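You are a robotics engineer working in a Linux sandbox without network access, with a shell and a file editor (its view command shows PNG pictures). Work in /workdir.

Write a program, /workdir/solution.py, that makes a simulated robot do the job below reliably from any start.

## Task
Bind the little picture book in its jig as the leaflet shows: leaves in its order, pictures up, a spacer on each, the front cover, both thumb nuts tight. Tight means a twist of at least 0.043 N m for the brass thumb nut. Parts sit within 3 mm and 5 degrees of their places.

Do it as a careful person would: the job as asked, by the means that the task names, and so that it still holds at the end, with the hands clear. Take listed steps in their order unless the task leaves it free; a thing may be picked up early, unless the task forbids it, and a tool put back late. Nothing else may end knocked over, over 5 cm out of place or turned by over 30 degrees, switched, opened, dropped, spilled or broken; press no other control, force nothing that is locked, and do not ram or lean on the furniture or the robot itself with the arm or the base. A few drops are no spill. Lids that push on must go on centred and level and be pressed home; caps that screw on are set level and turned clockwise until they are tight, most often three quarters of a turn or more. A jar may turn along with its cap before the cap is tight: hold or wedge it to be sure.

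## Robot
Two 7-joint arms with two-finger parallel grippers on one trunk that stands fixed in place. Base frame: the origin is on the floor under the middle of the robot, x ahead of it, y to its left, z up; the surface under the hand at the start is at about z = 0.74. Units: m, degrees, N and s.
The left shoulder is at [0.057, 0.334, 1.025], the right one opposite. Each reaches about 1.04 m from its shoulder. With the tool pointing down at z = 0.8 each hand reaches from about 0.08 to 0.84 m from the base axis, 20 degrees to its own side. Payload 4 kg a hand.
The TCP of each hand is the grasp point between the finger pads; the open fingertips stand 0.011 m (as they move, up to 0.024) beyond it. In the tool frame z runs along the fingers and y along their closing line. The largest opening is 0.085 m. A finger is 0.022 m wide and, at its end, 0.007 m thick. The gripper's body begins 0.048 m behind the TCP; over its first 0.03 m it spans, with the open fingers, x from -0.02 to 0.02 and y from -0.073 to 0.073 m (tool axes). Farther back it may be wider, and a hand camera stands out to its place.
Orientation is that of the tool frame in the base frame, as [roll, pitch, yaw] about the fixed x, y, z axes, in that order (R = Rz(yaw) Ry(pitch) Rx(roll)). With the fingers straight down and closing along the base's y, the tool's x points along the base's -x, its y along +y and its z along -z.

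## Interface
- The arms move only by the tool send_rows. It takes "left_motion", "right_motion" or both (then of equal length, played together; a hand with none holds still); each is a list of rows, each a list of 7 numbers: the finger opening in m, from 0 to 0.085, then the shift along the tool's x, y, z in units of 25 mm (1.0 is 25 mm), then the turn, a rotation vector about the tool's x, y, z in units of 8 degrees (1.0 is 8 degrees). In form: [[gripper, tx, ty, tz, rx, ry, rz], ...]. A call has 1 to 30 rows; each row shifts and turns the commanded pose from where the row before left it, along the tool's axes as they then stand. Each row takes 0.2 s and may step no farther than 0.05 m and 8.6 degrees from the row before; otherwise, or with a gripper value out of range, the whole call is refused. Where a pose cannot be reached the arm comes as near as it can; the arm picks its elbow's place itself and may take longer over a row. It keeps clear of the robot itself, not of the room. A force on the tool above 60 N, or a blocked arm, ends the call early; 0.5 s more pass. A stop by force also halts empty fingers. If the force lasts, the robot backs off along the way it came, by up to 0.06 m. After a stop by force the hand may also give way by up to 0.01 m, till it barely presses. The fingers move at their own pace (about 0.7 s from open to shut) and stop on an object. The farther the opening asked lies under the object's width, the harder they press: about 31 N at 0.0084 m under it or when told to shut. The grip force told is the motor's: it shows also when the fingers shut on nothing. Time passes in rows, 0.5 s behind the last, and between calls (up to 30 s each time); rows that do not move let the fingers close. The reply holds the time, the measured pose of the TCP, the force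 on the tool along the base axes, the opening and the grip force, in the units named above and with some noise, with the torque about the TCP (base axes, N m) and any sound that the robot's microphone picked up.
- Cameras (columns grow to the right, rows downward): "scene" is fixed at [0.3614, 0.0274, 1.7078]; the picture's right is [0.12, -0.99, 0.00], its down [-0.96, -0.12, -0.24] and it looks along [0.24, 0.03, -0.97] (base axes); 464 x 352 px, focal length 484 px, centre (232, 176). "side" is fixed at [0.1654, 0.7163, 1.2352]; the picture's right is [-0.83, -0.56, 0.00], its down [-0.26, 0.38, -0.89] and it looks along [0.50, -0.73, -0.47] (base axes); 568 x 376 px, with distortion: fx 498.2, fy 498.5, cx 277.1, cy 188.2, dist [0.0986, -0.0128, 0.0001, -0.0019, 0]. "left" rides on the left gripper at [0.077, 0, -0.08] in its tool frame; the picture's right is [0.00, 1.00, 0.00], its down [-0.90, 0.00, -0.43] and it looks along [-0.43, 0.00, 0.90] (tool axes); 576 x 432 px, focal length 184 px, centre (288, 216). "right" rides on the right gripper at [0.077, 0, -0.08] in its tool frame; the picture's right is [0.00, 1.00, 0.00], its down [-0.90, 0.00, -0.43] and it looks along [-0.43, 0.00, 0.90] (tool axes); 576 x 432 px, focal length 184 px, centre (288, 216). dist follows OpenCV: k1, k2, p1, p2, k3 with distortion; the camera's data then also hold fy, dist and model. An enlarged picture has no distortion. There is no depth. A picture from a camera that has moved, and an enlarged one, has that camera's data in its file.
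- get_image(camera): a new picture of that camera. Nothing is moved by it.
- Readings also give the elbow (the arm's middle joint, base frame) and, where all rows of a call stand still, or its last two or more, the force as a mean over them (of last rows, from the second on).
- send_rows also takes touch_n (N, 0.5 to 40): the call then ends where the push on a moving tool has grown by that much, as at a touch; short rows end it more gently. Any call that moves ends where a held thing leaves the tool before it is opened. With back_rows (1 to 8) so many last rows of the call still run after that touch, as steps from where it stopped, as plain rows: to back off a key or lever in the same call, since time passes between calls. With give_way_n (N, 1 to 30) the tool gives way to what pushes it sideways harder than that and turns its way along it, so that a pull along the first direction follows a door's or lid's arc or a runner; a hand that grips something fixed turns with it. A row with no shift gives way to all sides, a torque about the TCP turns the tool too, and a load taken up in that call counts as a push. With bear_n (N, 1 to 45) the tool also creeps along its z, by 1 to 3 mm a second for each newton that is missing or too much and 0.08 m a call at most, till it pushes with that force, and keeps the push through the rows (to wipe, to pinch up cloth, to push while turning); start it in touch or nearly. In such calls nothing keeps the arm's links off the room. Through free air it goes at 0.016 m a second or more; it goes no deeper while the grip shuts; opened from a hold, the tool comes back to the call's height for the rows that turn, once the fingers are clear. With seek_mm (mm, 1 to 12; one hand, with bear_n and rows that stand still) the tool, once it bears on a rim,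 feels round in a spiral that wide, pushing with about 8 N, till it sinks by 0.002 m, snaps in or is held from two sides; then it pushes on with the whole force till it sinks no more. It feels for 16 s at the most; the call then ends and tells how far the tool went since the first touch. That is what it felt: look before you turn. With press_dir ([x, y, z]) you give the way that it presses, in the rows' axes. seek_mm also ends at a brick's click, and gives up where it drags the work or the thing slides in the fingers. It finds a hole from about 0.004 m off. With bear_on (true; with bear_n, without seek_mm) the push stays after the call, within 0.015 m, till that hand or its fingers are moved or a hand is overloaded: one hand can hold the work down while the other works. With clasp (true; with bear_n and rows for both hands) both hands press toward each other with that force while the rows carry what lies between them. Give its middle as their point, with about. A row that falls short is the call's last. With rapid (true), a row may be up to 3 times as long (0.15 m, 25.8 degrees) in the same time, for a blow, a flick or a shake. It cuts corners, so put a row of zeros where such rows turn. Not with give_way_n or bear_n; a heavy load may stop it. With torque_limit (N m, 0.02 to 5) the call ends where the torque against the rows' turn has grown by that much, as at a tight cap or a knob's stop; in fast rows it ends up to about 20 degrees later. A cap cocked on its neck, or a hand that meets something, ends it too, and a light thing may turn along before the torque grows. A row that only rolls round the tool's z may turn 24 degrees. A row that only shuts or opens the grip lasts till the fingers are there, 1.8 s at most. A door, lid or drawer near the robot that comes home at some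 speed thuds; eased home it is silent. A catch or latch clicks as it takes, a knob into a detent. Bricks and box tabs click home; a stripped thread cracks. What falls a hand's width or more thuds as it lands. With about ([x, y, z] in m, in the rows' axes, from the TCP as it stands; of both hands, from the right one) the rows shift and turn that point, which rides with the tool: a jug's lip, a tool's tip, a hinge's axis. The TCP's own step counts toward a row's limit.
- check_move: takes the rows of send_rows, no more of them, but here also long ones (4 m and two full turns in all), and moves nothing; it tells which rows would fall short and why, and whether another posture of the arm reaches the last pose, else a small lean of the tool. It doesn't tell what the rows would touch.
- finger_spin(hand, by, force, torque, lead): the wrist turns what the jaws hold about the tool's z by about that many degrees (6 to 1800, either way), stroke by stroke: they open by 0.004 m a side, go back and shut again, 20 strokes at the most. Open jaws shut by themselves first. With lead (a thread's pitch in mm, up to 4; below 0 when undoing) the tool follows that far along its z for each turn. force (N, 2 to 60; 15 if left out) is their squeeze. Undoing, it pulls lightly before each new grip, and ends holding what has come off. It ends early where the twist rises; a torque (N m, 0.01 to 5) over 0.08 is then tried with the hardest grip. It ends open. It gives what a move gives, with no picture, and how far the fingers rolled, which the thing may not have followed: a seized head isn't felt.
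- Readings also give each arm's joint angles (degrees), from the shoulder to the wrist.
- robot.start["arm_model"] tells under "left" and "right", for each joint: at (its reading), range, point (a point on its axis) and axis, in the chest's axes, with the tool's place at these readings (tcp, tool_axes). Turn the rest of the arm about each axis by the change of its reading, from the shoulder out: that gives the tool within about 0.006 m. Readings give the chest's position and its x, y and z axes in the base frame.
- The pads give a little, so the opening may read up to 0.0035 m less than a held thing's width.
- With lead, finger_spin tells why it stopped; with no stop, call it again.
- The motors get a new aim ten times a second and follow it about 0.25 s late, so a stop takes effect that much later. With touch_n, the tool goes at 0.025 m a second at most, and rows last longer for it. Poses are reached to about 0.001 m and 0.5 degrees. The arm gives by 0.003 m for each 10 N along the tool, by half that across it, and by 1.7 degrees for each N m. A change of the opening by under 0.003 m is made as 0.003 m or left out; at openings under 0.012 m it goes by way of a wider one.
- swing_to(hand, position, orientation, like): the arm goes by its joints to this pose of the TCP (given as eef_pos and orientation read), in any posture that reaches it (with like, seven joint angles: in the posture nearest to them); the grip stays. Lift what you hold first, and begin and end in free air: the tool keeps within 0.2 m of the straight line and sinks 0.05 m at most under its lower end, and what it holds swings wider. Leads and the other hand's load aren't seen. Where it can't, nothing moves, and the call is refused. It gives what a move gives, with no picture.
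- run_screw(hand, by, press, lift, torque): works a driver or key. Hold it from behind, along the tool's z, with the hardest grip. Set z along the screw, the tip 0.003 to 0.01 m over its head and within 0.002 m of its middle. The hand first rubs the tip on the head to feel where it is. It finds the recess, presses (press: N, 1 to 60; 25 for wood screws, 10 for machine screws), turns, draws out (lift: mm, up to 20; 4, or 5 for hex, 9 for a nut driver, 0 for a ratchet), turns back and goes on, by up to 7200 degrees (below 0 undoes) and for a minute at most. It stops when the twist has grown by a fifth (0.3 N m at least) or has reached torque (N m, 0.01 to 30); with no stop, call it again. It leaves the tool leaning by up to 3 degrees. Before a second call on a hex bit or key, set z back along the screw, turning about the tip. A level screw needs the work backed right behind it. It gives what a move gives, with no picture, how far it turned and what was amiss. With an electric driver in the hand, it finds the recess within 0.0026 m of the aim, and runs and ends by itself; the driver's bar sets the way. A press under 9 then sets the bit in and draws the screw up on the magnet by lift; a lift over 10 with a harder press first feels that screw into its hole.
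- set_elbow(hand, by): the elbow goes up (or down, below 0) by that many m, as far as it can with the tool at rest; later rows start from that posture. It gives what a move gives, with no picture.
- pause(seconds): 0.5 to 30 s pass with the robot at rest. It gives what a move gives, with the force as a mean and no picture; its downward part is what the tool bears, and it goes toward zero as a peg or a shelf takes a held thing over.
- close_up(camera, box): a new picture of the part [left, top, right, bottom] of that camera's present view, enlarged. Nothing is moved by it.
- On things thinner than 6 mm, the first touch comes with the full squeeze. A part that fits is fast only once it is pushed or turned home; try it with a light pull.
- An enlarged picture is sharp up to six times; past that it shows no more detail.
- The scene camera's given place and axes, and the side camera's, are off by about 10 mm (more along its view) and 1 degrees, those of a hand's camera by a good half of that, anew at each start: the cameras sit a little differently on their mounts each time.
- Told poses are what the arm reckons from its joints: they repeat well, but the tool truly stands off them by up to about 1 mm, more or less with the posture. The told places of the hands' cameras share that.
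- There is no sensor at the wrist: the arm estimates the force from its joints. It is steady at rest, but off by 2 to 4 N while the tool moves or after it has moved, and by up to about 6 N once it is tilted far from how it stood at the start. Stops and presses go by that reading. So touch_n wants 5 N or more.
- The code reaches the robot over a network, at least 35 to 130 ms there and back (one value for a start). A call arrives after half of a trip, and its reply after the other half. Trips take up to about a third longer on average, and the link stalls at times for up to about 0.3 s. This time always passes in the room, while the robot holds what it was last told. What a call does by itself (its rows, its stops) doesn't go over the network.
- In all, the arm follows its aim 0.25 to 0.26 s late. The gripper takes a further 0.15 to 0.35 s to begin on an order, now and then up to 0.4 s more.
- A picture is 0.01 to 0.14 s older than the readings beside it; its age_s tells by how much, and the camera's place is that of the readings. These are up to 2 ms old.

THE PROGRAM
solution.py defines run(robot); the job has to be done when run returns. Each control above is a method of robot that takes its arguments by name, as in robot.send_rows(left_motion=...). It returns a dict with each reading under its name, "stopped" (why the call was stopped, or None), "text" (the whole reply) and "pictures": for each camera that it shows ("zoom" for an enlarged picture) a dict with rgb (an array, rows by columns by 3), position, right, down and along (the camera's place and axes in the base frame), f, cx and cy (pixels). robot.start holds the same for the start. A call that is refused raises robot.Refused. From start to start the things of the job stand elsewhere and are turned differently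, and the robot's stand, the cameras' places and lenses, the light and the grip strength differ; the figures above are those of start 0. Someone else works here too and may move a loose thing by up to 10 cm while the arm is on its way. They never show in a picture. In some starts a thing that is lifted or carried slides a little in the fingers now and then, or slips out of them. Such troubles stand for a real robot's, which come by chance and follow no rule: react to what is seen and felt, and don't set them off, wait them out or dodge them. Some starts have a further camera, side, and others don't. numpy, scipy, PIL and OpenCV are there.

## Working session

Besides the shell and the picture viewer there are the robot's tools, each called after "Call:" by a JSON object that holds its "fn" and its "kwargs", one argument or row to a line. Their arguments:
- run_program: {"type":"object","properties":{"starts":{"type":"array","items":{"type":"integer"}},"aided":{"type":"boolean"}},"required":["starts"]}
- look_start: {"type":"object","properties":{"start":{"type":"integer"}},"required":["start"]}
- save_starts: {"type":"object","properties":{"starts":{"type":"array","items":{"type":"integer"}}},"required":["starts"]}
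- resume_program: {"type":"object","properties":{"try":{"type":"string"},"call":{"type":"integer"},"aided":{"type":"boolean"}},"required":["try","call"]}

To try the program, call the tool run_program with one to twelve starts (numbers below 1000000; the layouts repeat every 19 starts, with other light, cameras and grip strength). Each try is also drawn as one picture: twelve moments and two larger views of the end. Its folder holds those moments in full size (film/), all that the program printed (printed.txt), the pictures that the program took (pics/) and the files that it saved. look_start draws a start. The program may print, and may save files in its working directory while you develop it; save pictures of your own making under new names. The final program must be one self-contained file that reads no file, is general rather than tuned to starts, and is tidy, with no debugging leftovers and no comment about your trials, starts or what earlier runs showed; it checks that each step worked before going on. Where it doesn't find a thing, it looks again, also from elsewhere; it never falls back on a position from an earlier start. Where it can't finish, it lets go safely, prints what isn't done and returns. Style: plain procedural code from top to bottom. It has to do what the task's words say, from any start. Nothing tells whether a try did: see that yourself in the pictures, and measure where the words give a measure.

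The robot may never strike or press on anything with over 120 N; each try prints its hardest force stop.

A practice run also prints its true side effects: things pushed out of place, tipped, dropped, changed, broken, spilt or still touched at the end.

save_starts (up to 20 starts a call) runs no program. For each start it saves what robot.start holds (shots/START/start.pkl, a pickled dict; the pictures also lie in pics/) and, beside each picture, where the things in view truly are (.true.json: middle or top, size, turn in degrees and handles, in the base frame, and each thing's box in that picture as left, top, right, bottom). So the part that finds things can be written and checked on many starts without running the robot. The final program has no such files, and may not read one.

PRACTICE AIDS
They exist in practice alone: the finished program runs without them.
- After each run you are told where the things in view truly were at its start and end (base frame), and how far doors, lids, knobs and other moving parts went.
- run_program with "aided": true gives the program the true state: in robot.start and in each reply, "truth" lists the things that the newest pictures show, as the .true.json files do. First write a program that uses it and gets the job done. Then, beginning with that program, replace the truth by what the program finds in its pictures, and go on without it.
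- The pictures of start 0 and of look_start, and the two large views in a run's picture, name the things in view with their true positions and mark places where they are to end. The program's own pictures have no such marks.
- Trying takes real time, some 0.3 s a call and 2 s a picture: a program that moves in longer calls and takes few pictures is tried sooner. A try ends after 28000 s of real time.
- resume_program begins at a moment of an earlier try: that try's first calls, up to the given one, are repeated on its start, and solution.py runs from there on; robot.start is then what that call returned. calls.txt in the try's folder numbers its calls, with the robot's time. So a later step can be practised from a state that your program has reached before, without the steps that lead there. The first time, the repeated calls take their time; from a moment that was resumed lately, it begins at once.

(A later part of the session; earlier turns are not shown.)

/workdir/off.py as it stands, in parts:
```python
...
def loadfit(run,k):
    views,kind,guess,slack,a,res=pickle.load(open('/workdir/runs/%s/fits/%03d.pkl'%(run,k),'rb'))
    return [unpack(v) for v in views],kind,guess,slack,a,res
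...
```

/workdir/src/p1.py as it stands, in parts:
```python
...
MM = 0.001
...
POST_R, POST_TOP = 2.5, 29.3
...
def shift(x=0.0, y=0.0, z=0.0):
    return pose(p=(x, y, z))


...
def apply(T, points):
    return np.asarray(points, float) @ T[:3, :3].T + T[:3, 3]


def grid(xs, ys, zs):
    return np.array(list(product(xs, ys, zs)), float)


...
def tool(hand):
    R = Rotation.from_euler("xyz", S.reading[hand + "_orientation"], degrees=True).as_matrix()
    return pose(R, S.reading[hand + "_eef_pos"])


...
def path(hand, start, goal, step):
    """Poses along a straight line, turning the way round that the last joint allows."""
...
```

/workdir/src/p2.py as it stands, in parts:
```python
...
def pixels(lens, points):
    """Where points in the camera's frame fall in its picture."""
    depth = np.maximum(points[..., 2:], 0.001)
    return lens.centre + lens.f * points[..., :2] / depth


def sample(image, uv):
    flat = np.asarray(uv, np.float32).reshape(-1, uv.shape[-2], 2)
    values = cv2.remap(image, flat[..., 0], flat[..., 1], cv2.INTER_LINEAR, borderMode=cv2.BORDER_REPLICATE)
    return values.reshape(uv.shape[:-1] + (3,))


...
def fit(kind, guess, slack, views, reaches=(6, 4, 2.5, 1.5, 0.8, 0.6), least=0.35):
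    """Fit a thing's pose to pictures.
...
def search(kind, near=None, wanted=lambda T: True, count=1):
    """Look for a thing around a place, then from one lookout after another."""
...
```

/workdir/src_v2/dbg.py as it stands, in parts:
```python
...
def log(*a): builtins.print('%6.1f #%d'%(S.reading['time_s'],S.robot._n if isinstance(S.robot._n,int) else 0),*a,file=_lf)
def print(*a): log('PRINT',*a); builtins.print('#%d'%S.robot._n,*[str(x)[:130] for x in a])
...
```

View /workdir/v/a.png

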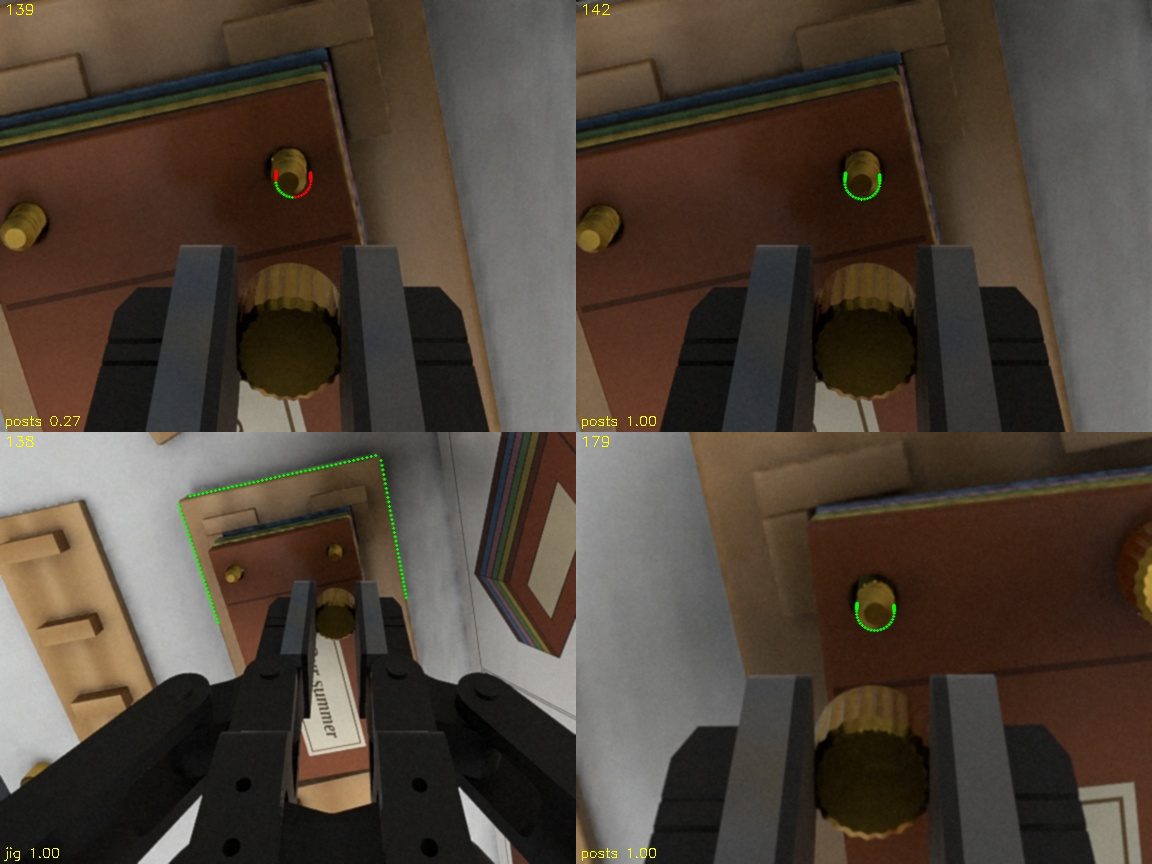

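```bash
cd /workdir && cat > t_post2.py <<'E'
exec(open('/workdir/off.py').read())
import re
for r in sorted(glob.glob('runs/02[1-4]*')):
    if not os.path.exists(r+'/log.txt'): continue
    L=open(r+'/log.txt').read()
    for m in list(re.finditer(r'fit(\d+) start_nut posts',L))[:3]:
        k=int(m[1]); views,kind,guess,slack,a,res=loadfit(r[5:],k)
        out=[]
        for off in ((0,0),(1,0),(-1,0),(0,1),(0,-1)):
            g=guess@shift(off[0]*MM,off[1]*MM)
            f=fit('posts',g,(1.5,1.5,.05,.05,.05,.05),views,(2.5,2,1.5,1.5,.8,.6))
            out.append('%.2f %s'%(f.quality,(inv(guess)@f.pose)[:2,3]*1e3))
        nx=re.search(r'nut_on_post nut.*jig: (\(.*?)\|',L[m.end():])
        print(r[5:],k,' '.join(out),nx[1] if nx else '')
E
python3 t_post2.py
```

```text
021_start10 198 0.86 [-0.18 -0.07] 0.92 [ 0.39 -0.23] 0.92 [-0.3  -0.03] 0.86 [-0.21 -0.05] 0.89 [ 0.3  -0.23] (-0.4 -19.5 27.7
021_start15 148 1.00 [0.19 0.61] 1.00 [0.23 0.61] 1.00 [0.16 0.61] 1.00 [0.19 0.64] 1.00 [0.19 0.59] (-0.3 -19.6 29.4
021_start3 158 0.97 [-0.04  0.11] 0.97 [0.06 0.12] 0.97 [-0.1   0.11] 0.97 [-0.05  0.13] 0.97 [-0.05  0.1 ] (0.7 -20.6 27.8
021_start3 167 1.00 [-0.3  -0.17] 1.00 [-0.25 -0.16] 1.00 [-0.38 -0.18] 1.00 [-0.29 -0.15] 1.00 [-0.32 -0.18] (0.0 19.8 27.6
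022_start10 176 0.97 [0.16 0.56] 0.97 [0.2  0.56] 0.97 [0.12 0.57] 0.97 [0.15 0.59] 1.00 [0.17 0.55] (0.2 -19.9 27.9
022_start10 214 1.00 [-0.43 -0.37] 1.00 [-0.35 -0.37] 1.00 [-0.53 -0.38] 1.00 [-0.42 -0.35] 1.00 [-0.45 -0.39] (0.2 19.5 27.2
022_start15 159 1.00 [-0.34  0.66] 1.00 [-0.29  0.64] 1.00 [-0.4   0.67] 1.00 [-0.36  0.69] 1.00 [-0.34  0.63] (-0.1 -20.6 28.9
022_start15 170 1.00 [-1.02  0.59] 0.76 [-0.14  0.47] 1.00 [-1.06  0.6 ] 1.00 [-1.02  0.61] 1.00 [-1.01  0.57] (-0.2 20.7 27.4
024_start21 139 0.89 [0.72 0.73] 0.86 [0.8 0.7] 0.35 [-0.35 -0.1 ] 0.89 [0.7  0.75] 0.43 [1.07 0.08] (1.5 -20.3 27.1
024_start21 142 1.00 [1.03 0.48] 1.00 [1.06 0.48] 0.00 [-1. -0.] 1.00 [1.02 0.51] 0.27 [ 0.8  -0.43] (1.5 -20.3 27.1
024_start21 178 1.00 [0.78 0.77] 1.00 [0.79 0.77] 0.00 [-1.  0.] 1.00 [0.79 0.81] 0.78 [ 0.58 -1.17] (0.9 20.3 26.8
024_start23 137 0.97 [0.23 0.05] 0.97 [0.31 0.06] 0.97 [0.16 0.05] 0.97 [0.25 0.07] 0.97 [0.23 0.04] (0.0 -19.8 28.1
024_start23 146 1.00 [ 0.11 -0.49] 1.00 [ 0.19 -0.48] 1.00 [ 0.05 -0.5 ] 1.00 [ 0.13 -0.47] 1.00 [ 0.1  -0.51] (0.3 19.7 27.5
024_start24 149 0.97 [0.03 0.09] 0.97 [0.18 0.11] 1.00 [-0.1   0.09] 0.97 [0.03 0.11] 0.97 [0.03 0.08] (0.3 -20.6 28.0
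024_start24 158 1.00 [-0.01 -0.17] 1.00 [ 0.09 -0.15] 1.00 [-0.09 -0.18] 1.00 [-0.01 -0.15] 1.00 [ 0.01 -0.18] (0.6 19.7 27.8
024_start29 146 0.92 [-0.31 -0.05] 0.86 [ 0.42 -0.09] 0.92 [-0.37 -0.04] 0.92 [-0.31 -0.03] 0.92 [-0.3  -0.06] (-0.6 -20.5 27.4
024_start29 182 0.97 [-0.22  0.03] 1.00 [-0.16  0.05] 0.94 [-0.27  0.02] 0.97 [-0.2   0.06] 0.97 [-0.22  0.01] (0.1 19.9 27.6
024_start34 168 0.97 [-0.37  0.68] 0.84 [0.31 0.39] 1.00 [-0.41  0.69] 1.00 [-0.38  0.72] 0.97 [-0.12  0.52] (0.2 -19.4 28.2
024_start34 179 1.00 [0.22 0.12] 1.00 [0.26 0.12] 1.00 [0.19 0.13] 1.00 [0.22 0.14] 1.00 [0.23 0.1 ] (-0.0 20.0 25.3
024_start34 221 0.00 [0. 0.] 0.00 [1. 0.] 0.00 [-1.  0.] 0.00 [0. 1.] 0.00 [ 0. -1.] (0.0 20.0 25.3
```

```bash
cd /workdir && cat > t_post3.py <<'E'
exec(open('/workdir/off.py').read())
tiles=[]
for r,k in (('022_start15',170),('024_start29',146),('021_start10',198),('024_start34',168),('024_start21',139),('024_start21',178)):
    views,kind,guess,slack,a,res=loadfit(r,k); v=views[0]
    row=[]
    for off in ((0,0),(1,0)):
        g=guess@shift(off[0]*MM,off[1]*MM)
        f=fit('posts',g,(1.5,1.5,.05,.05,.05,.05),views,(2.5,2,1.5,1.5,.8,.6))
        uv=pixels(v,apply(inv(v.camera)@f.pose,f.edges[:,:3])); c=uv.mean(0).astype(int)
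        im=np.clip(v.image*1.8,0,255).astype(np.uint8)[c[1]-52:c[1]+28,c[0]-40:c[0]+40,::-1]
        im=cv2.resize(im,None,fx=4,fy=4,interpolation=cv2.INTER_CUBIC)
        for u in uv: cv2.circle(im,tuple(((u-c+(40.5,52.5))*4).astype(int)),1,(0,255,0),-1)
        cv2.putText(im,'%s %d %.2f %s'%(r[4:],k,f.quality,(inv(guess)@f.pose)[:2,3]*1e3),(2,12),0,.4,(0,255,255),1)
        tiles.append(im)
cv2.imwrite('v/a.png',np.vstack([np.hstack(tiles[i:i+4]) for i in range(0,12,4)]))
E
python3 t_post3.py
```

```text
(no output)
```

View /workdir/v/a.png

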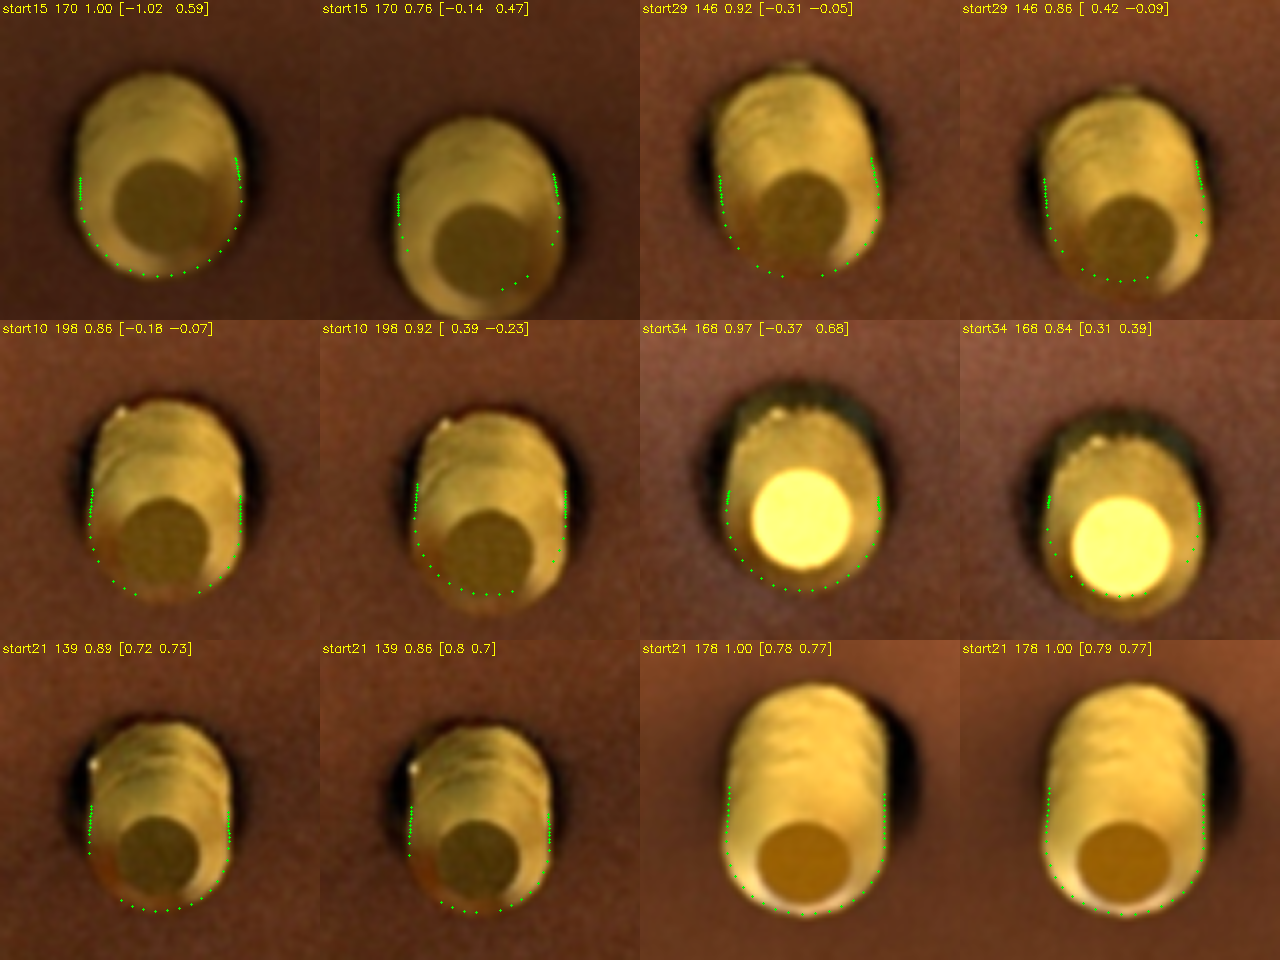

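```bash
cd /workdir && cat > t_post4.py <<'E'
exec(open('/workdir/off.py').read())
import re
def find_tip(view, tip):
    angles = np.arange(24) * np.pi / 12
    ring = np.stack([np.cos(angles), np.sin(angles), 0 * angles], 1)
    places = grid(*[np.arange(-2.5, 2.51, 0.1)] * 2, [0])
    core, inside, outside = (
        np.log(6 + sample(view.image, pixels(view, apply(inv(view.camera) @ tip, (places[:, None] + r * ring) * MM))))
        for r in (0.5, 1.15, 1.7))
    colour = core.mean(1, keepdims=True)
    score = np.sqrt(norm(outside - colour, axis=2)).mean(1) - np.sqrt(norm(inside - colour, axis=2)).mean(1)
    return places[score.argmax()], score.max(), score[norm(places-places[score.argmax()],axis=1)>0.8].max()
tiles=[]
for r in sorted(glob.glob('runs/02[1-4]*')):
    if not os.path.exists(r+'/log.txt'): continue
    L=open(r+'/log.txt').read()
    for n,m in enumerate(list(re.finditer(r'fit(\d+) start_nut posts',L))[:3]):
        k=int(m[1]); views,kind,guess,slack,a,res=loadfit(r[5:],k); v=views[0]
        ys=[y for y in (-20,20) if norm((apply(guess,(0,y*MM,0))-v.tool[:3,3])[:2])<.025]
        tip=guess@shift(0,ys[0]*MM,POST_TOP*MM)
        p,s,s2=find_tip(v,tip)
        print(r[5:],k,p,'%.2f %.2f'%(s,s2))
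        ang=np.arange(24)*np.pi/12
        uv=pixels(v,apply(inv(v.camera)@tip,(p+1.4*np.stack([np.cos(ang),np.sin(ang),0*ang],1))*MM)); c=uv.mean(0).astype(int)
        im=np.clip(v.image*1.6,0,255).astype(np.uint8)[c[1]-40:c[1]+30,c[0]-35:c[0]+35,::-1]
        im=cv2.resize(im,None,fx=3,fy=3,interpolation=cv2.INTER_CUBIC)
        for u in uv: cv2.circle(im,tuple(((u-c+(35.5,40.5))*3).astype(int)),1,(255,0,0),-1)
        cv2.putText(im,'%s %d %.2f'%(r[4:],k,s),(2,12),0,.4,(0,255,255),1)
        tiles.append(im)
cv2.imwrite('v/a.png',np.vstack([np.hstack(tiles[i:i+5]) for i in range(0,20,5)]))
E
python3 t_post4.py
```

```text
021_start10 198 [ 2.  -1.8  0. ] 0.65 0.60
021_start15 148 [0.2 0.6 0. ] 1.00 0.35
021_start3 158 [0.  0.1 0. ] 0.60 0.44
021_start3 167 [-0.2 -0.2  0. ] 0.72 0.48
022_start10 176 [0.2 0.6 0. ] 0.61 0.60
022_start10 214 [-0.4 -0.4  0. ] 0.71 0.44
022_start15 159 [-0.2  0.7  0. ] 0.94 0.39
022_start15 170 [-0.9  0.6  0. ] 0.65 0.54
024_start21 139 [1.  0.7 0. ] 0.66 0.40
024_start21 142 [1.3 0.4 0. ] 0.68 0.36
024_start21 178 [0.8 0.5 0. ] 1.04 0.44
024_start23 137 [0.3 0.1 0. ] 0.76 0.27
024_start23 146 [ 0.2 -0.6  0. ] 0.79 0.37
024_start24 149 [0.2 0.  0. ] 0.72 0.38
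024_start24 158 [ 0.  -0.2  0. ] 0.71 0.46
024_start29 146 [-0.2 -0.1  0. ] 0.63 0.57
024_start29 182 [0.  0.1 0. ] 0.70 0.41
024_start34 168 [-0.3  0.7  0. ] 0.91 0.43
024_start34 179 [ 2.5 -1.5  0. ] 0.57 0.56
024_start34 221 [1.3 1.1 0. ] 0.33 0.32
```

View /workdir/v/a.png

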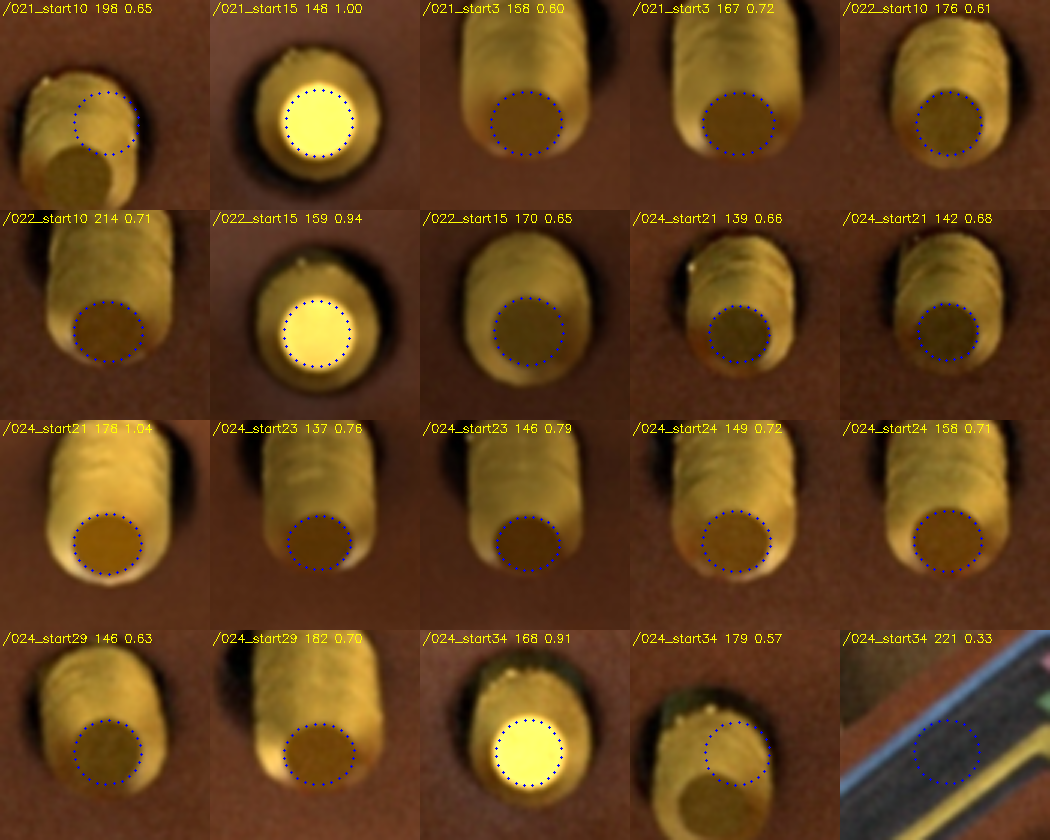

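```bash
cd /workdir && cat > t_post5.py <<'E'
exec(open('/workdir/off.py').read())
import re
angles = np.arange(24) * np.pi / 12
ring = np.stack([np.cos(angles), np.sin(angles), 0 * angles], 1)
places = grid(*[np.arange(-2.5, 2.51, 0.1)] * 2, [0])
D=[]
for r in sorted(glob.glob('runs/02[1-4]*')):
    if not os.path.exists(r+'/log.txt'): continue
    L=open(r+'/log.txt').read()
    for n,m in enumerate(list(re.finditer(r'fit(\d+) start_nut posts',L))[:3]):
        k=int(m[1]); views,kind,guess,slack,a,res=loadfit(r[5:],k); v=views[0]
        ys=[y for y in (-20,20) if norm((apply(guess,(0,y*MM,0))-v.tool[:3,3])[:2])<.025]
        D.append((k,v,guess@shift(0,ys[0]*MM,POST_TOP*MM)))
for ri,ro,cap,w in ((1.15,1.7,.3,1),(1.15,1.7,.2,1),(1.1,1.7,.3,2),(1.15,1.65,.15,1),(1.1,1.7,.2,2)):
  print(ri,ro,cap,w)
  o=[]
  for k,view,tip in D:
    core, inside, outside = (
        np.log(6 + sample(view.image, pixels(view, apply(inv(view.camera) @ tip, (places[:, None] + r * ring) * MM))))
        for r in (0.5, ri, ro))
    colour = core.mean(1, keepdims=True)
    rim,spots=(np.minimum(norm(c - colour, axis=2),cap).mean(1)/cap for c in (outside,inside))
    score=rim-w*spots
    p=places[score.argmax()]
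    o.append('%d(%.1f %.1f) %.2f/%.2f'%(k,p[0],p[1],score.max(), score[norm(places-p,axis=1)>0.8].max()))
  print('  '.join(o))
E
python3 t_post5.py
```

```text
1.15 1.7 0.3 1
198(-0.3 0.0) 0.63/0.48  148(0.2 0.6) 0.86/0.25  158(-0.1 0.1) 0.77/0.31  167(-0.2 -0.2) 0.77/0.39  176(0.4 0.7) 0.49/0.43  214(-0.4 -0.4) 0.62/0.36  159(-0.3 0.6) 0.80/0.26  170(-0.9 0.6) 0.65/0.39  139(1.0 0.7) 0.50/0.33  142(1.4 0.4) 0.56/0.30  178(0.8 0.5) 0.53/0.30  137(0.4 0.1) 0.70/0.29  146(0.2 -0.7) 0.76/0.29  149(0.1 0.2) 0.64/0.29  158(-0.1 -0.1) 0.66/0.31  146(-0.3 0.0) 0.57/0.44  182(0.0 0.1) 0.58/0.41  168(-0.3 0.6) 0.85/0.29  179(0.3 -0.2) 0.50/0.38  221(2.5 -2.0) 0.28/0.28
1.15 1.7 0.2 1
198(-0.3 0.0) 0.51/0.39  148(0.2 0.6) 0.79/0.29  158(-0.1 0.1) 0.68/0.29  167(-0.2 -0.2) 0.70/0.35  176(0.2 0.6) 0.36/0.31  214(-0.4 -0.3) 0.48/0.30  159(-0.3 0.6) 0.70/0.27  170(-0.9 0.6) 0.58/0.31  139(0.9 0.8) 0.36/0.25  142(1.4 0.4) 0.41/0.29  178(0.8 0.3) 0.43/0.30  137(0.4 0.1) 0.57/0.30  146(0.2 -0.4) 0.65/0.32  149(0.2 0.0) 0.50/0.24  158(-0.1 -0.1) 0.54/0.30  146(-0.3 0.0) 0.46/0.38  182(-0.2 -0.2) 0.42/0.36  168(-0.3 0.6) 0.77/0.28  179(0.3 -0.2) 0.41/0.34  221(1.1 0.0) 0.28/0.25
1.1 1.7 0.3 2
198(-0.3 0.0) 0.41/0.09  148(0.2 0.6) 0.74/-0.00  158(-0.1 0.1) 0.61/0.11  167(-0.2 -0.2) 0.58/0.08  176(0.1 0.5) 0.07/0.03  214(-0.6 -0.4) 0.22/-0.08  159(0.0 0.5) 0.64/-0.18  170(-0.9 0.6) 0.45/0.08  139(1.0 0.7) 0.11/0.03  142(1.3 0.6) 0.21/0.00  178(0.7 0.4) 0.40/0.06  137(0.4 0.1) 0.44/0.09  146(0.2 -0.7) 0.56/0.13  149(0.3 0.0) 0.37/-0.02  158(-0.1 -0.2) 0.37/0.02  146(-0.3 0.0) 0.25/0.06  182(0.0 -0.1) 0.29/0.09  168(-0.4 0.6) 0.71/-0.16  179(0.5 0.3) 0.23/0.03  221(1.4 1.0) -0.09/-0.10
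1.15 1.65 0.15 1
198(-0.3 0.0) 0.42/0.33  148(0.2 0.6) 0.72/0.27  158(-0.1 0.1) 0.58/0.26  167(-0.2 -0.2) 0.62/0.29  176(0.2 0.6) 0.30/0.21  214(-0.4 -0.3) 0.38/0.26  159(-0.2 0.6) 0.60/0.22  170(-0.9 0.6) 0.46/0.27  139(0.9 0.8) 0.27/0.26  142(-2.0 -0.8) 0.31/0.28  178(0.8 0.2) 0.39/0.25  137(0.3 0.1) 0.46/0.31  146(0.2 -0.7) 0.53/0.32  149(0.1 0.2) 0.40/0.27  158(-0.1 -0.1) 0.46/0.28  146(-0.3 0.0) 0.35/0.33  182(-0.3 -0.1) 0.34/0.32  168(-0.3 0.6) 0.70/0.25  179(-0.1 -0.1) 0.32/0.27  221(1.1 0.0) 0.27/0.25
1.1 1.7 0.2 2
198(-0.3 0.0) 0.18/-0.11  148(0.2 0.6) 0.61/-0.07  158(-0.1 0.1) 0.43/0.09  167(-0.2 -0.2) 0.42/0.03  176(-2.4 -2.3) -0.20/-0.23  214(-0.5 -0.3) -0.11/-0.23  159(0.0 0.5) 0.45/-0.25  170(-0.9 0.6) 0.27/-0.15  139(-1.8 -2.1) -0.04/-0.15  142(-1.7 2.2) -0.06/-0.07  178(0.7 0.4) 0.12/-0.02  137(0.4 0.1) 0.18/0.05  146(0.2 -0.7) 0.35/0.14  149(0.1 0.0) 0.13/-0.10  158(-0.1 -0.2) 0.15/-0.08  146(-0.3 0.0) 0.02/-0.13  182(-2.2 -2.4) 0.05/-0.04  168(-0.4 0.6) 0.57/-0.23  179(0.5 0.3) -0.01/-0.03  221(1.3 0.1) -0.23/-0.25
```

```bash
cd /workdir && cat mk.sh && cat ed.py && wc -l src/*.py && cat src/p1.py
```

```text
#!/bin/sh
cd /workdir; cat src/p1.py src/p2.py src/p3.py src/dbg.py $1 > solution.py; python3 -m pyflakes solution.py 2>/dev/null; python3 -c "import ast;ast.parse(open('solution.py').read())"
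def sub(path,a,b,n=1):
    s=open(path).read(); assert s.count(a)>=1,(path,a); open(path,'w').write(s.replace(a,b,n))
def between(path,a,b,new):
    s=open(path).read(); i=s.index(a); j=s.index(b,i); open(path,'w').write(s[:i]+new+s[j:])
p1,p2,p3,dbg='src/p1.py','src/p2.py','src/p3.py','src/dbg.py'
   73 src/dbg.py
   27 src/drop.py
   24 src/e10.py
    8 src/e11.py
   39 src/e12.py
   15 src/e3.py
   10 src/e4.py
   11 src/e5.py
   10 src/e6.py
   26 src/e7.py
    8 src/e8.py
   22 src/e9.py
  282 src/p1.py
  497 src/p2.py
  508 src/p3.py
  124 src/vis.py
 1684 total
"""Bind the picture book in its jig, guided by the two hand cameras.

Poses are 4 x 4 matrices in metres; the sizes of the parts are in millimetres.
A flat part's frame lies on its underside midway between its holes, with x toward
the punched end. The jig's frame is that of a leaf lying on the back cover.
A nut's frame lies in the middle of its open end.
"""
from itertools import product
from types import SimpleNamespace

import cv2
import numpy as np
from numpy.linalg import inv, norm
from scipy.optimize import least_squares
from scipy.spatial.transform import Rotation

MM = 0.001
TABLE = 0.74
REST = TABLE + 0.014
HANDS = ("left", "right")
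SIDE = {"left": 1, "right": -1}
MID_HEADING = {"left": -50, "right": 50}    # camera direction at the middle of the last joint's range
REACH = 0.728                               # shoulder to wrist, with the elbow still bent
CLEAR = TABLE + 0.062                       # just above the posts and nuts

LEAVES = ("blue", "pink", "green", "yellow")
NAMES = {"jig": "jig", "spacer": "spacer", "cover": "front cover", "nut": "thumb nut",
         **{colour: colour + " leaf" for colour in LEAVES}}
NEAR, FAR, STEP, HALF = 11.0, -105.0, -12.0, 28.0
HOLE_Y, HOLE_R = 20.0, 3.25
STUB, LEAF, SPACER, COVER = 2.0, 4.5, 2.2, 4.0
SPACER_HALF = 10.5
PICTURE = (-97.3, -21.0, 22.6)
LABEL = (-92.4, -30.0, 13.1)
JIG = (-122.7, 28.7, 44.8)
JIG_TOP, JIG_FOOT = -4.0, -17.0
POST_R, POST_TOP = 2.5, 29.3
NUT_R, NUT_H = 6.8, 12.0
PITCH, THREAD = 0.8, 4.8                    # a nut's travel in one turn, and from the tip down to the cover
TIGHT = 0.08                                # N m, well over what the job asks
STROKE = 96                                 # degrees that a leaning hand turns a nut at a time
PAD = 11.0                                  # half the width of a finger

# Log chromaticity of each material against the white table.
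TINT = {
    "blue": (-0.30, 0.02, 0.28), "pink": (0.16, -0.15, -0.01), "green": (-0.09, 0.20, -0.11),
    "yellow": (0.29, 0.18, -0.47), "cover": (0.45, -0.05, -0.40), "jig": (0.24, 0.04, -0.28),
    "nut": (0.40, 0.19, -0.59), "spacer": (0.0, 0.0, 0.0),
}

S = SimpleNamespace()


class Setback(Exception):
    """A step did not work as planned."""


# ---------------------------------------------------------------- geometry

def pose(R=np.eye(3), p=(0, 0, 0)):
    T = np.eye(4)
    T[:3, :3], T[:3, 3] = R, p
    return T


def shift(x=0.0, y=0.0, z=0.0):
    return pose(p=(x, y, z))


def rot(axis, degrees):
    return Rotation.from_euler(axis, degrees, degrees=True).as_matrix()


def nudge(v):
    return pose(Rotation.from_rotvec(v[3:]).as_matrix(), v[:3])


def apply(T, points):
    return np.asarray(points, float) @ T[:3, :3].T + T[:3, 3]


def grid(xs, ys, zs):
    return np.array(list(product(xs, ys, zs)), float)


def yaw_of(T):
    return np.degrees(np.arctan2(T[1, 0], T[0, 0]))


def slant(T):
    return np.degrees(np.arccos(np.clip(T[2, 2], -1, 1)))


def level(T):
    return pose(rot("z", yaw_of(T)), T[:3, 3])


def downward(heading, lean=0.0):
    """Fingers down, the camera toward heading, the wrist leaning away from the camera."""
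    return rot("z", heading) @ rot("y", -lean) @ rot("x", 180)


def heading_of(hand, T):
    heading = np.degrees(np.arctan2(T[0, 1], -T[1, 1]))
    return MID_HEADING[hand] + (heading - MID_HEADING[hand] + 180) % 360 - 180


def fingertip(opening):
    """How far the fingertips stand beyond the TCP at this opening, in mm."""
    return np.sqrt(57.15 ** 2 - (opening / MM / 2 - 5.4) ** 2) - 32.7


def fingertips(T, opening):
    half = opening / MM / 2
    return apply(T, grid((-PAD, PAD), (-half, half), [fingertip(opening)]) * MM)


def bounds(kind):
    """The box around a part, in mm."""
    if kind == "jig":
        return np.array([[JIG[0], -JIG[2], JIG_FOOT], [JIG[1], JIG[2], POST_TOP]])
    if kind == "nut":
        return np.array([[-NUT_R, -NUT_R, 0], [NUT_R, NUT_R, NUT_H]])
    if kind == "spacer":
        return np.array([[-SPACER_HALF, -HALF, 0], [SPACER_HALF, HALF, SPACER]])
    return np.array([[FAR, -HALF, 0], [NEAR, HALF, COVER if kind == "cover" else LEAF]])


def corners(kind, T, margin=0.0):
    return apply(T, grid(*(bounds(kind) + [[-margin], [margin]]).T) * MM)


def middle(kind, T):
    return corners(kind, T).mean(0)


# ---------------------------------------------------------------- moving

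def tool(hand):
    R = Rotation.from_euler("xyz", S.reading[hand + "_orientation"], degrees=True).as_matrix()
    return pose(R, S.reading[hand + "_eef_pos"])


def opening(hand):
    return S.reading[hand + "_grip_width"]


def stretch(hand, T):
    return norm(apply(T, (0, 0, -S.hand_length)) - S.shoulder[hand])


def drawn_in(hand, T):
    """This pose, drawn toward the shoulder if the arm is too short for it."""
    arm = apply(T, (0, 0, -S.hand_length)) - S.shoulder[hand]
    share = np.sqrt((REACH + 0.002) ** 2 - arm[2] ** 2) / norm(arm[:2])
    return shift(*arm[:2] * min(0.0, share - 1)) @ T


def path(hand, start, goal, step):
    """Poses along a straight line, turning the way round that the last joint allows."""
    h0, h1 = heading_of(hand, start), heading_of(hand, goal)
    R0 = rot("z", -h0) @ start[:3, :3]
    turn = Rotation.from_matrix(rot("z", -h1) @ goal[:3, :3] @ R0.T).as_rotvec()
    way = goal[:3, 3] - start[:3, 3]
    count = int(np.ceil(max(norm(way) / step, (abs(h1 - h0) + np.degrees(norm(turn))) / 8, 1)))
    return [pose(rot("z", h0 + s * (h1 - h0)) @ Rotation.from_rotvec(s * turn).as_matrix() @ R0,
                 start[:3, 3] + s * way) for s in np.arange(1, count + 1) / count]


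def follow(hand, poses, **options):
    """Send the hand through these poses; gives the reason if it stopped early."""
    for first in range(0, len(poses), 30):
        chain = [S.aim[hand]] + poses[first:first + 30]
        rows = []
        for a, b in zip(chain, chain[1:]):
            d = inv(a) @ b
            turn = Rotation.from_matrix(d[:3, :3]).as_rotvec(degrees=True)
            rows.append([float(v) for v in (S.jaw[hand], *(d[:3, 3] / 0.025), *(turn / 8))])
        S.reading = S.robot.send_rows(**{hand + "_motion": rows}, **options)
        now, goal = tool(hand), chain[-1]
        off = inv(goal) @ now
        near = norm(off[:3, 3]) < 0.003 and Rotation.from_matrix(off[:3, :3]).magnitude() < 0.03
        if S.reading["stopped"] or not near:
            S.aim[hand] = now
        else:
            S.aim[hand] = goal @ nudge(0.1 * np.r_[off[:3, 3], Rotation.from_matrix(off[:3, :3]).as_rotvec()])
        if S.reading["stopped"]:
            return S.reading["stopped"]
    return None


def move(hand, goal, step=0.027):
    """Go to a pose through free air."""
    goal = drawn_in(hand, goal)
    for _ in range(3):
        stopped = follow(hand, [drawn_in(hand, T) for T in path(hand, S.aim[hand], goal, step)])
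        if stopped:
            raise Setback(f"the {hand} hand was stopped: {stopped}")
        if norm((S.aim[hand] - goal)[:3, 3]) < 0.001 and np.abs(S.aim[hand] - goal).max() < 0.02:
            return
    raise Setback(f"the {hand} hand falls short of its aim")


def creep(hand, goal, step=0.003, touch=6):
    """Go slowly toward a pose until something is felt; gives how far short it ended."""
    stopped = follow(hand, path(hand, S.aim[hand], goal, step), touch_n=touch)
    short = norm(tool(hand)[:3, 3] - goal[:3, 3])
    if short > 0.002 and not stopped:       # the touch came so late that the arm still presses toward the goal
        S.aim[hand] = goal
        follow(hand, [tool(hand)])
    return short


def set_jaw(hand, width):
    S.jaw[hand] = float(np.clip(width, 0, 0.085))
    follow(hand, [S.aim[hand]] * 2)


def raised(hand, T, height):
    """This pose, lifted if need be till the fingertips and their load are at that height."""
    points = fingertips(T, 0.03)
    if S.held and S.held.hand == hand:
        points = np.vstack([points, corners(S.held.kind, T @ S.held.pose)])
    return shift(z=max(0.0, height - points[:, 2].min())) @ T


def travel(hand, goal, height=CLEAR):
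    """Up to a safe height, across, and down to the goal."""
    for stop in (raised(hand, S.aim[hand], height), raised(hand, goal, height), goal):
        if np.abs(stop - S.aim[hand]).max() > 0.002:
            move(hand, stop)


def steer(hand, goal, lead_in):
    """Come down on a pose from a little above; gives the aim that makes up for the joints' friction."""
    move(hand, shift(z=lead_in) @ goal)
    move(hand, goal, 0.003)
    return pose(p=goal[:3, 3] - tool(hand)[:3, 3]) @ S.aim[hand]


def parking(hand):
    return pose(downward(MID_HEADING[hand]), (0.36, 0.40 * SIDE[hand], TABLE + 0.27))


def use(hand):
    """Make room for this hand by parking the other."""
    other = HANDS[1 - HANDS.index(hand)]
    if norm(S.aim[other][:3, 3] - parking(other)[:3, 3]) > 0.01:
        travel(other, parking(other), TABLE + 0.17)


def possible(hand, T):
    """Is this pose within the arm's reach and clear of the table and the leaflet?"""
    bulk = apply(T, np.vstack([grid((60, 100), (-20, 20), (-62, -100)), grid([95], (-50, 50), [-130]),
                               grid((-55, 20), (-30, 30), [-60]), grid([0], (-73, 73), [-30])]) * MM)
    across, _, above = apply(inv(S.leaflet), bulk).T
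    return (stretch(hand, T) < REACH and abs(heading_of(hand, T) - MID_HEADING[hand]) < 150
            and bulk[:, 2].min() > TABLE + 0.03 and not np.any((abs(across) < 0.225) & (above < 0.012)))


def strain(hand, stops):
    """How awkward these poses are for an arm; infinite if one cannot be taken."""
    if not all(stretch(hand, T) < REACH for T in stops) or not all(possible(hand, T) for T in stops):
        return np.inf
    longest = max(stretch(hand, T) for T in stops)
    twist = max(abs(heading_of(hand, T) - MID_HEADING[hand]) for T in stops)
    return twist / 60 + 30 * longest + 600 * max(0.0, longest - 0.705)


def unfold(hand):
    """Park an arm with its elbow out and every joint far from its ends."""
    goal = parking(hand)
    angles = Rotation.from_matrix(goal[:3, :3]).as_euler("xyz", degrees=True)
    joints = S.reading[hand + "_joint angles"]
    if joints[1] > 0 and joints[5] > 0:
        move(hand, raised(hand, S.aim[hand], TABLE + 0.2))
        move(hand, goal)
        return
    S.reading = S.robot.swing_to(hand=hand, position=goal[:3, 3].tolist(), orientation=angles.tolist(),
                                 like=[-60, 25, -70, 105, 25, 70, 0])
    S.aim[hand] = tool(hand)
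```

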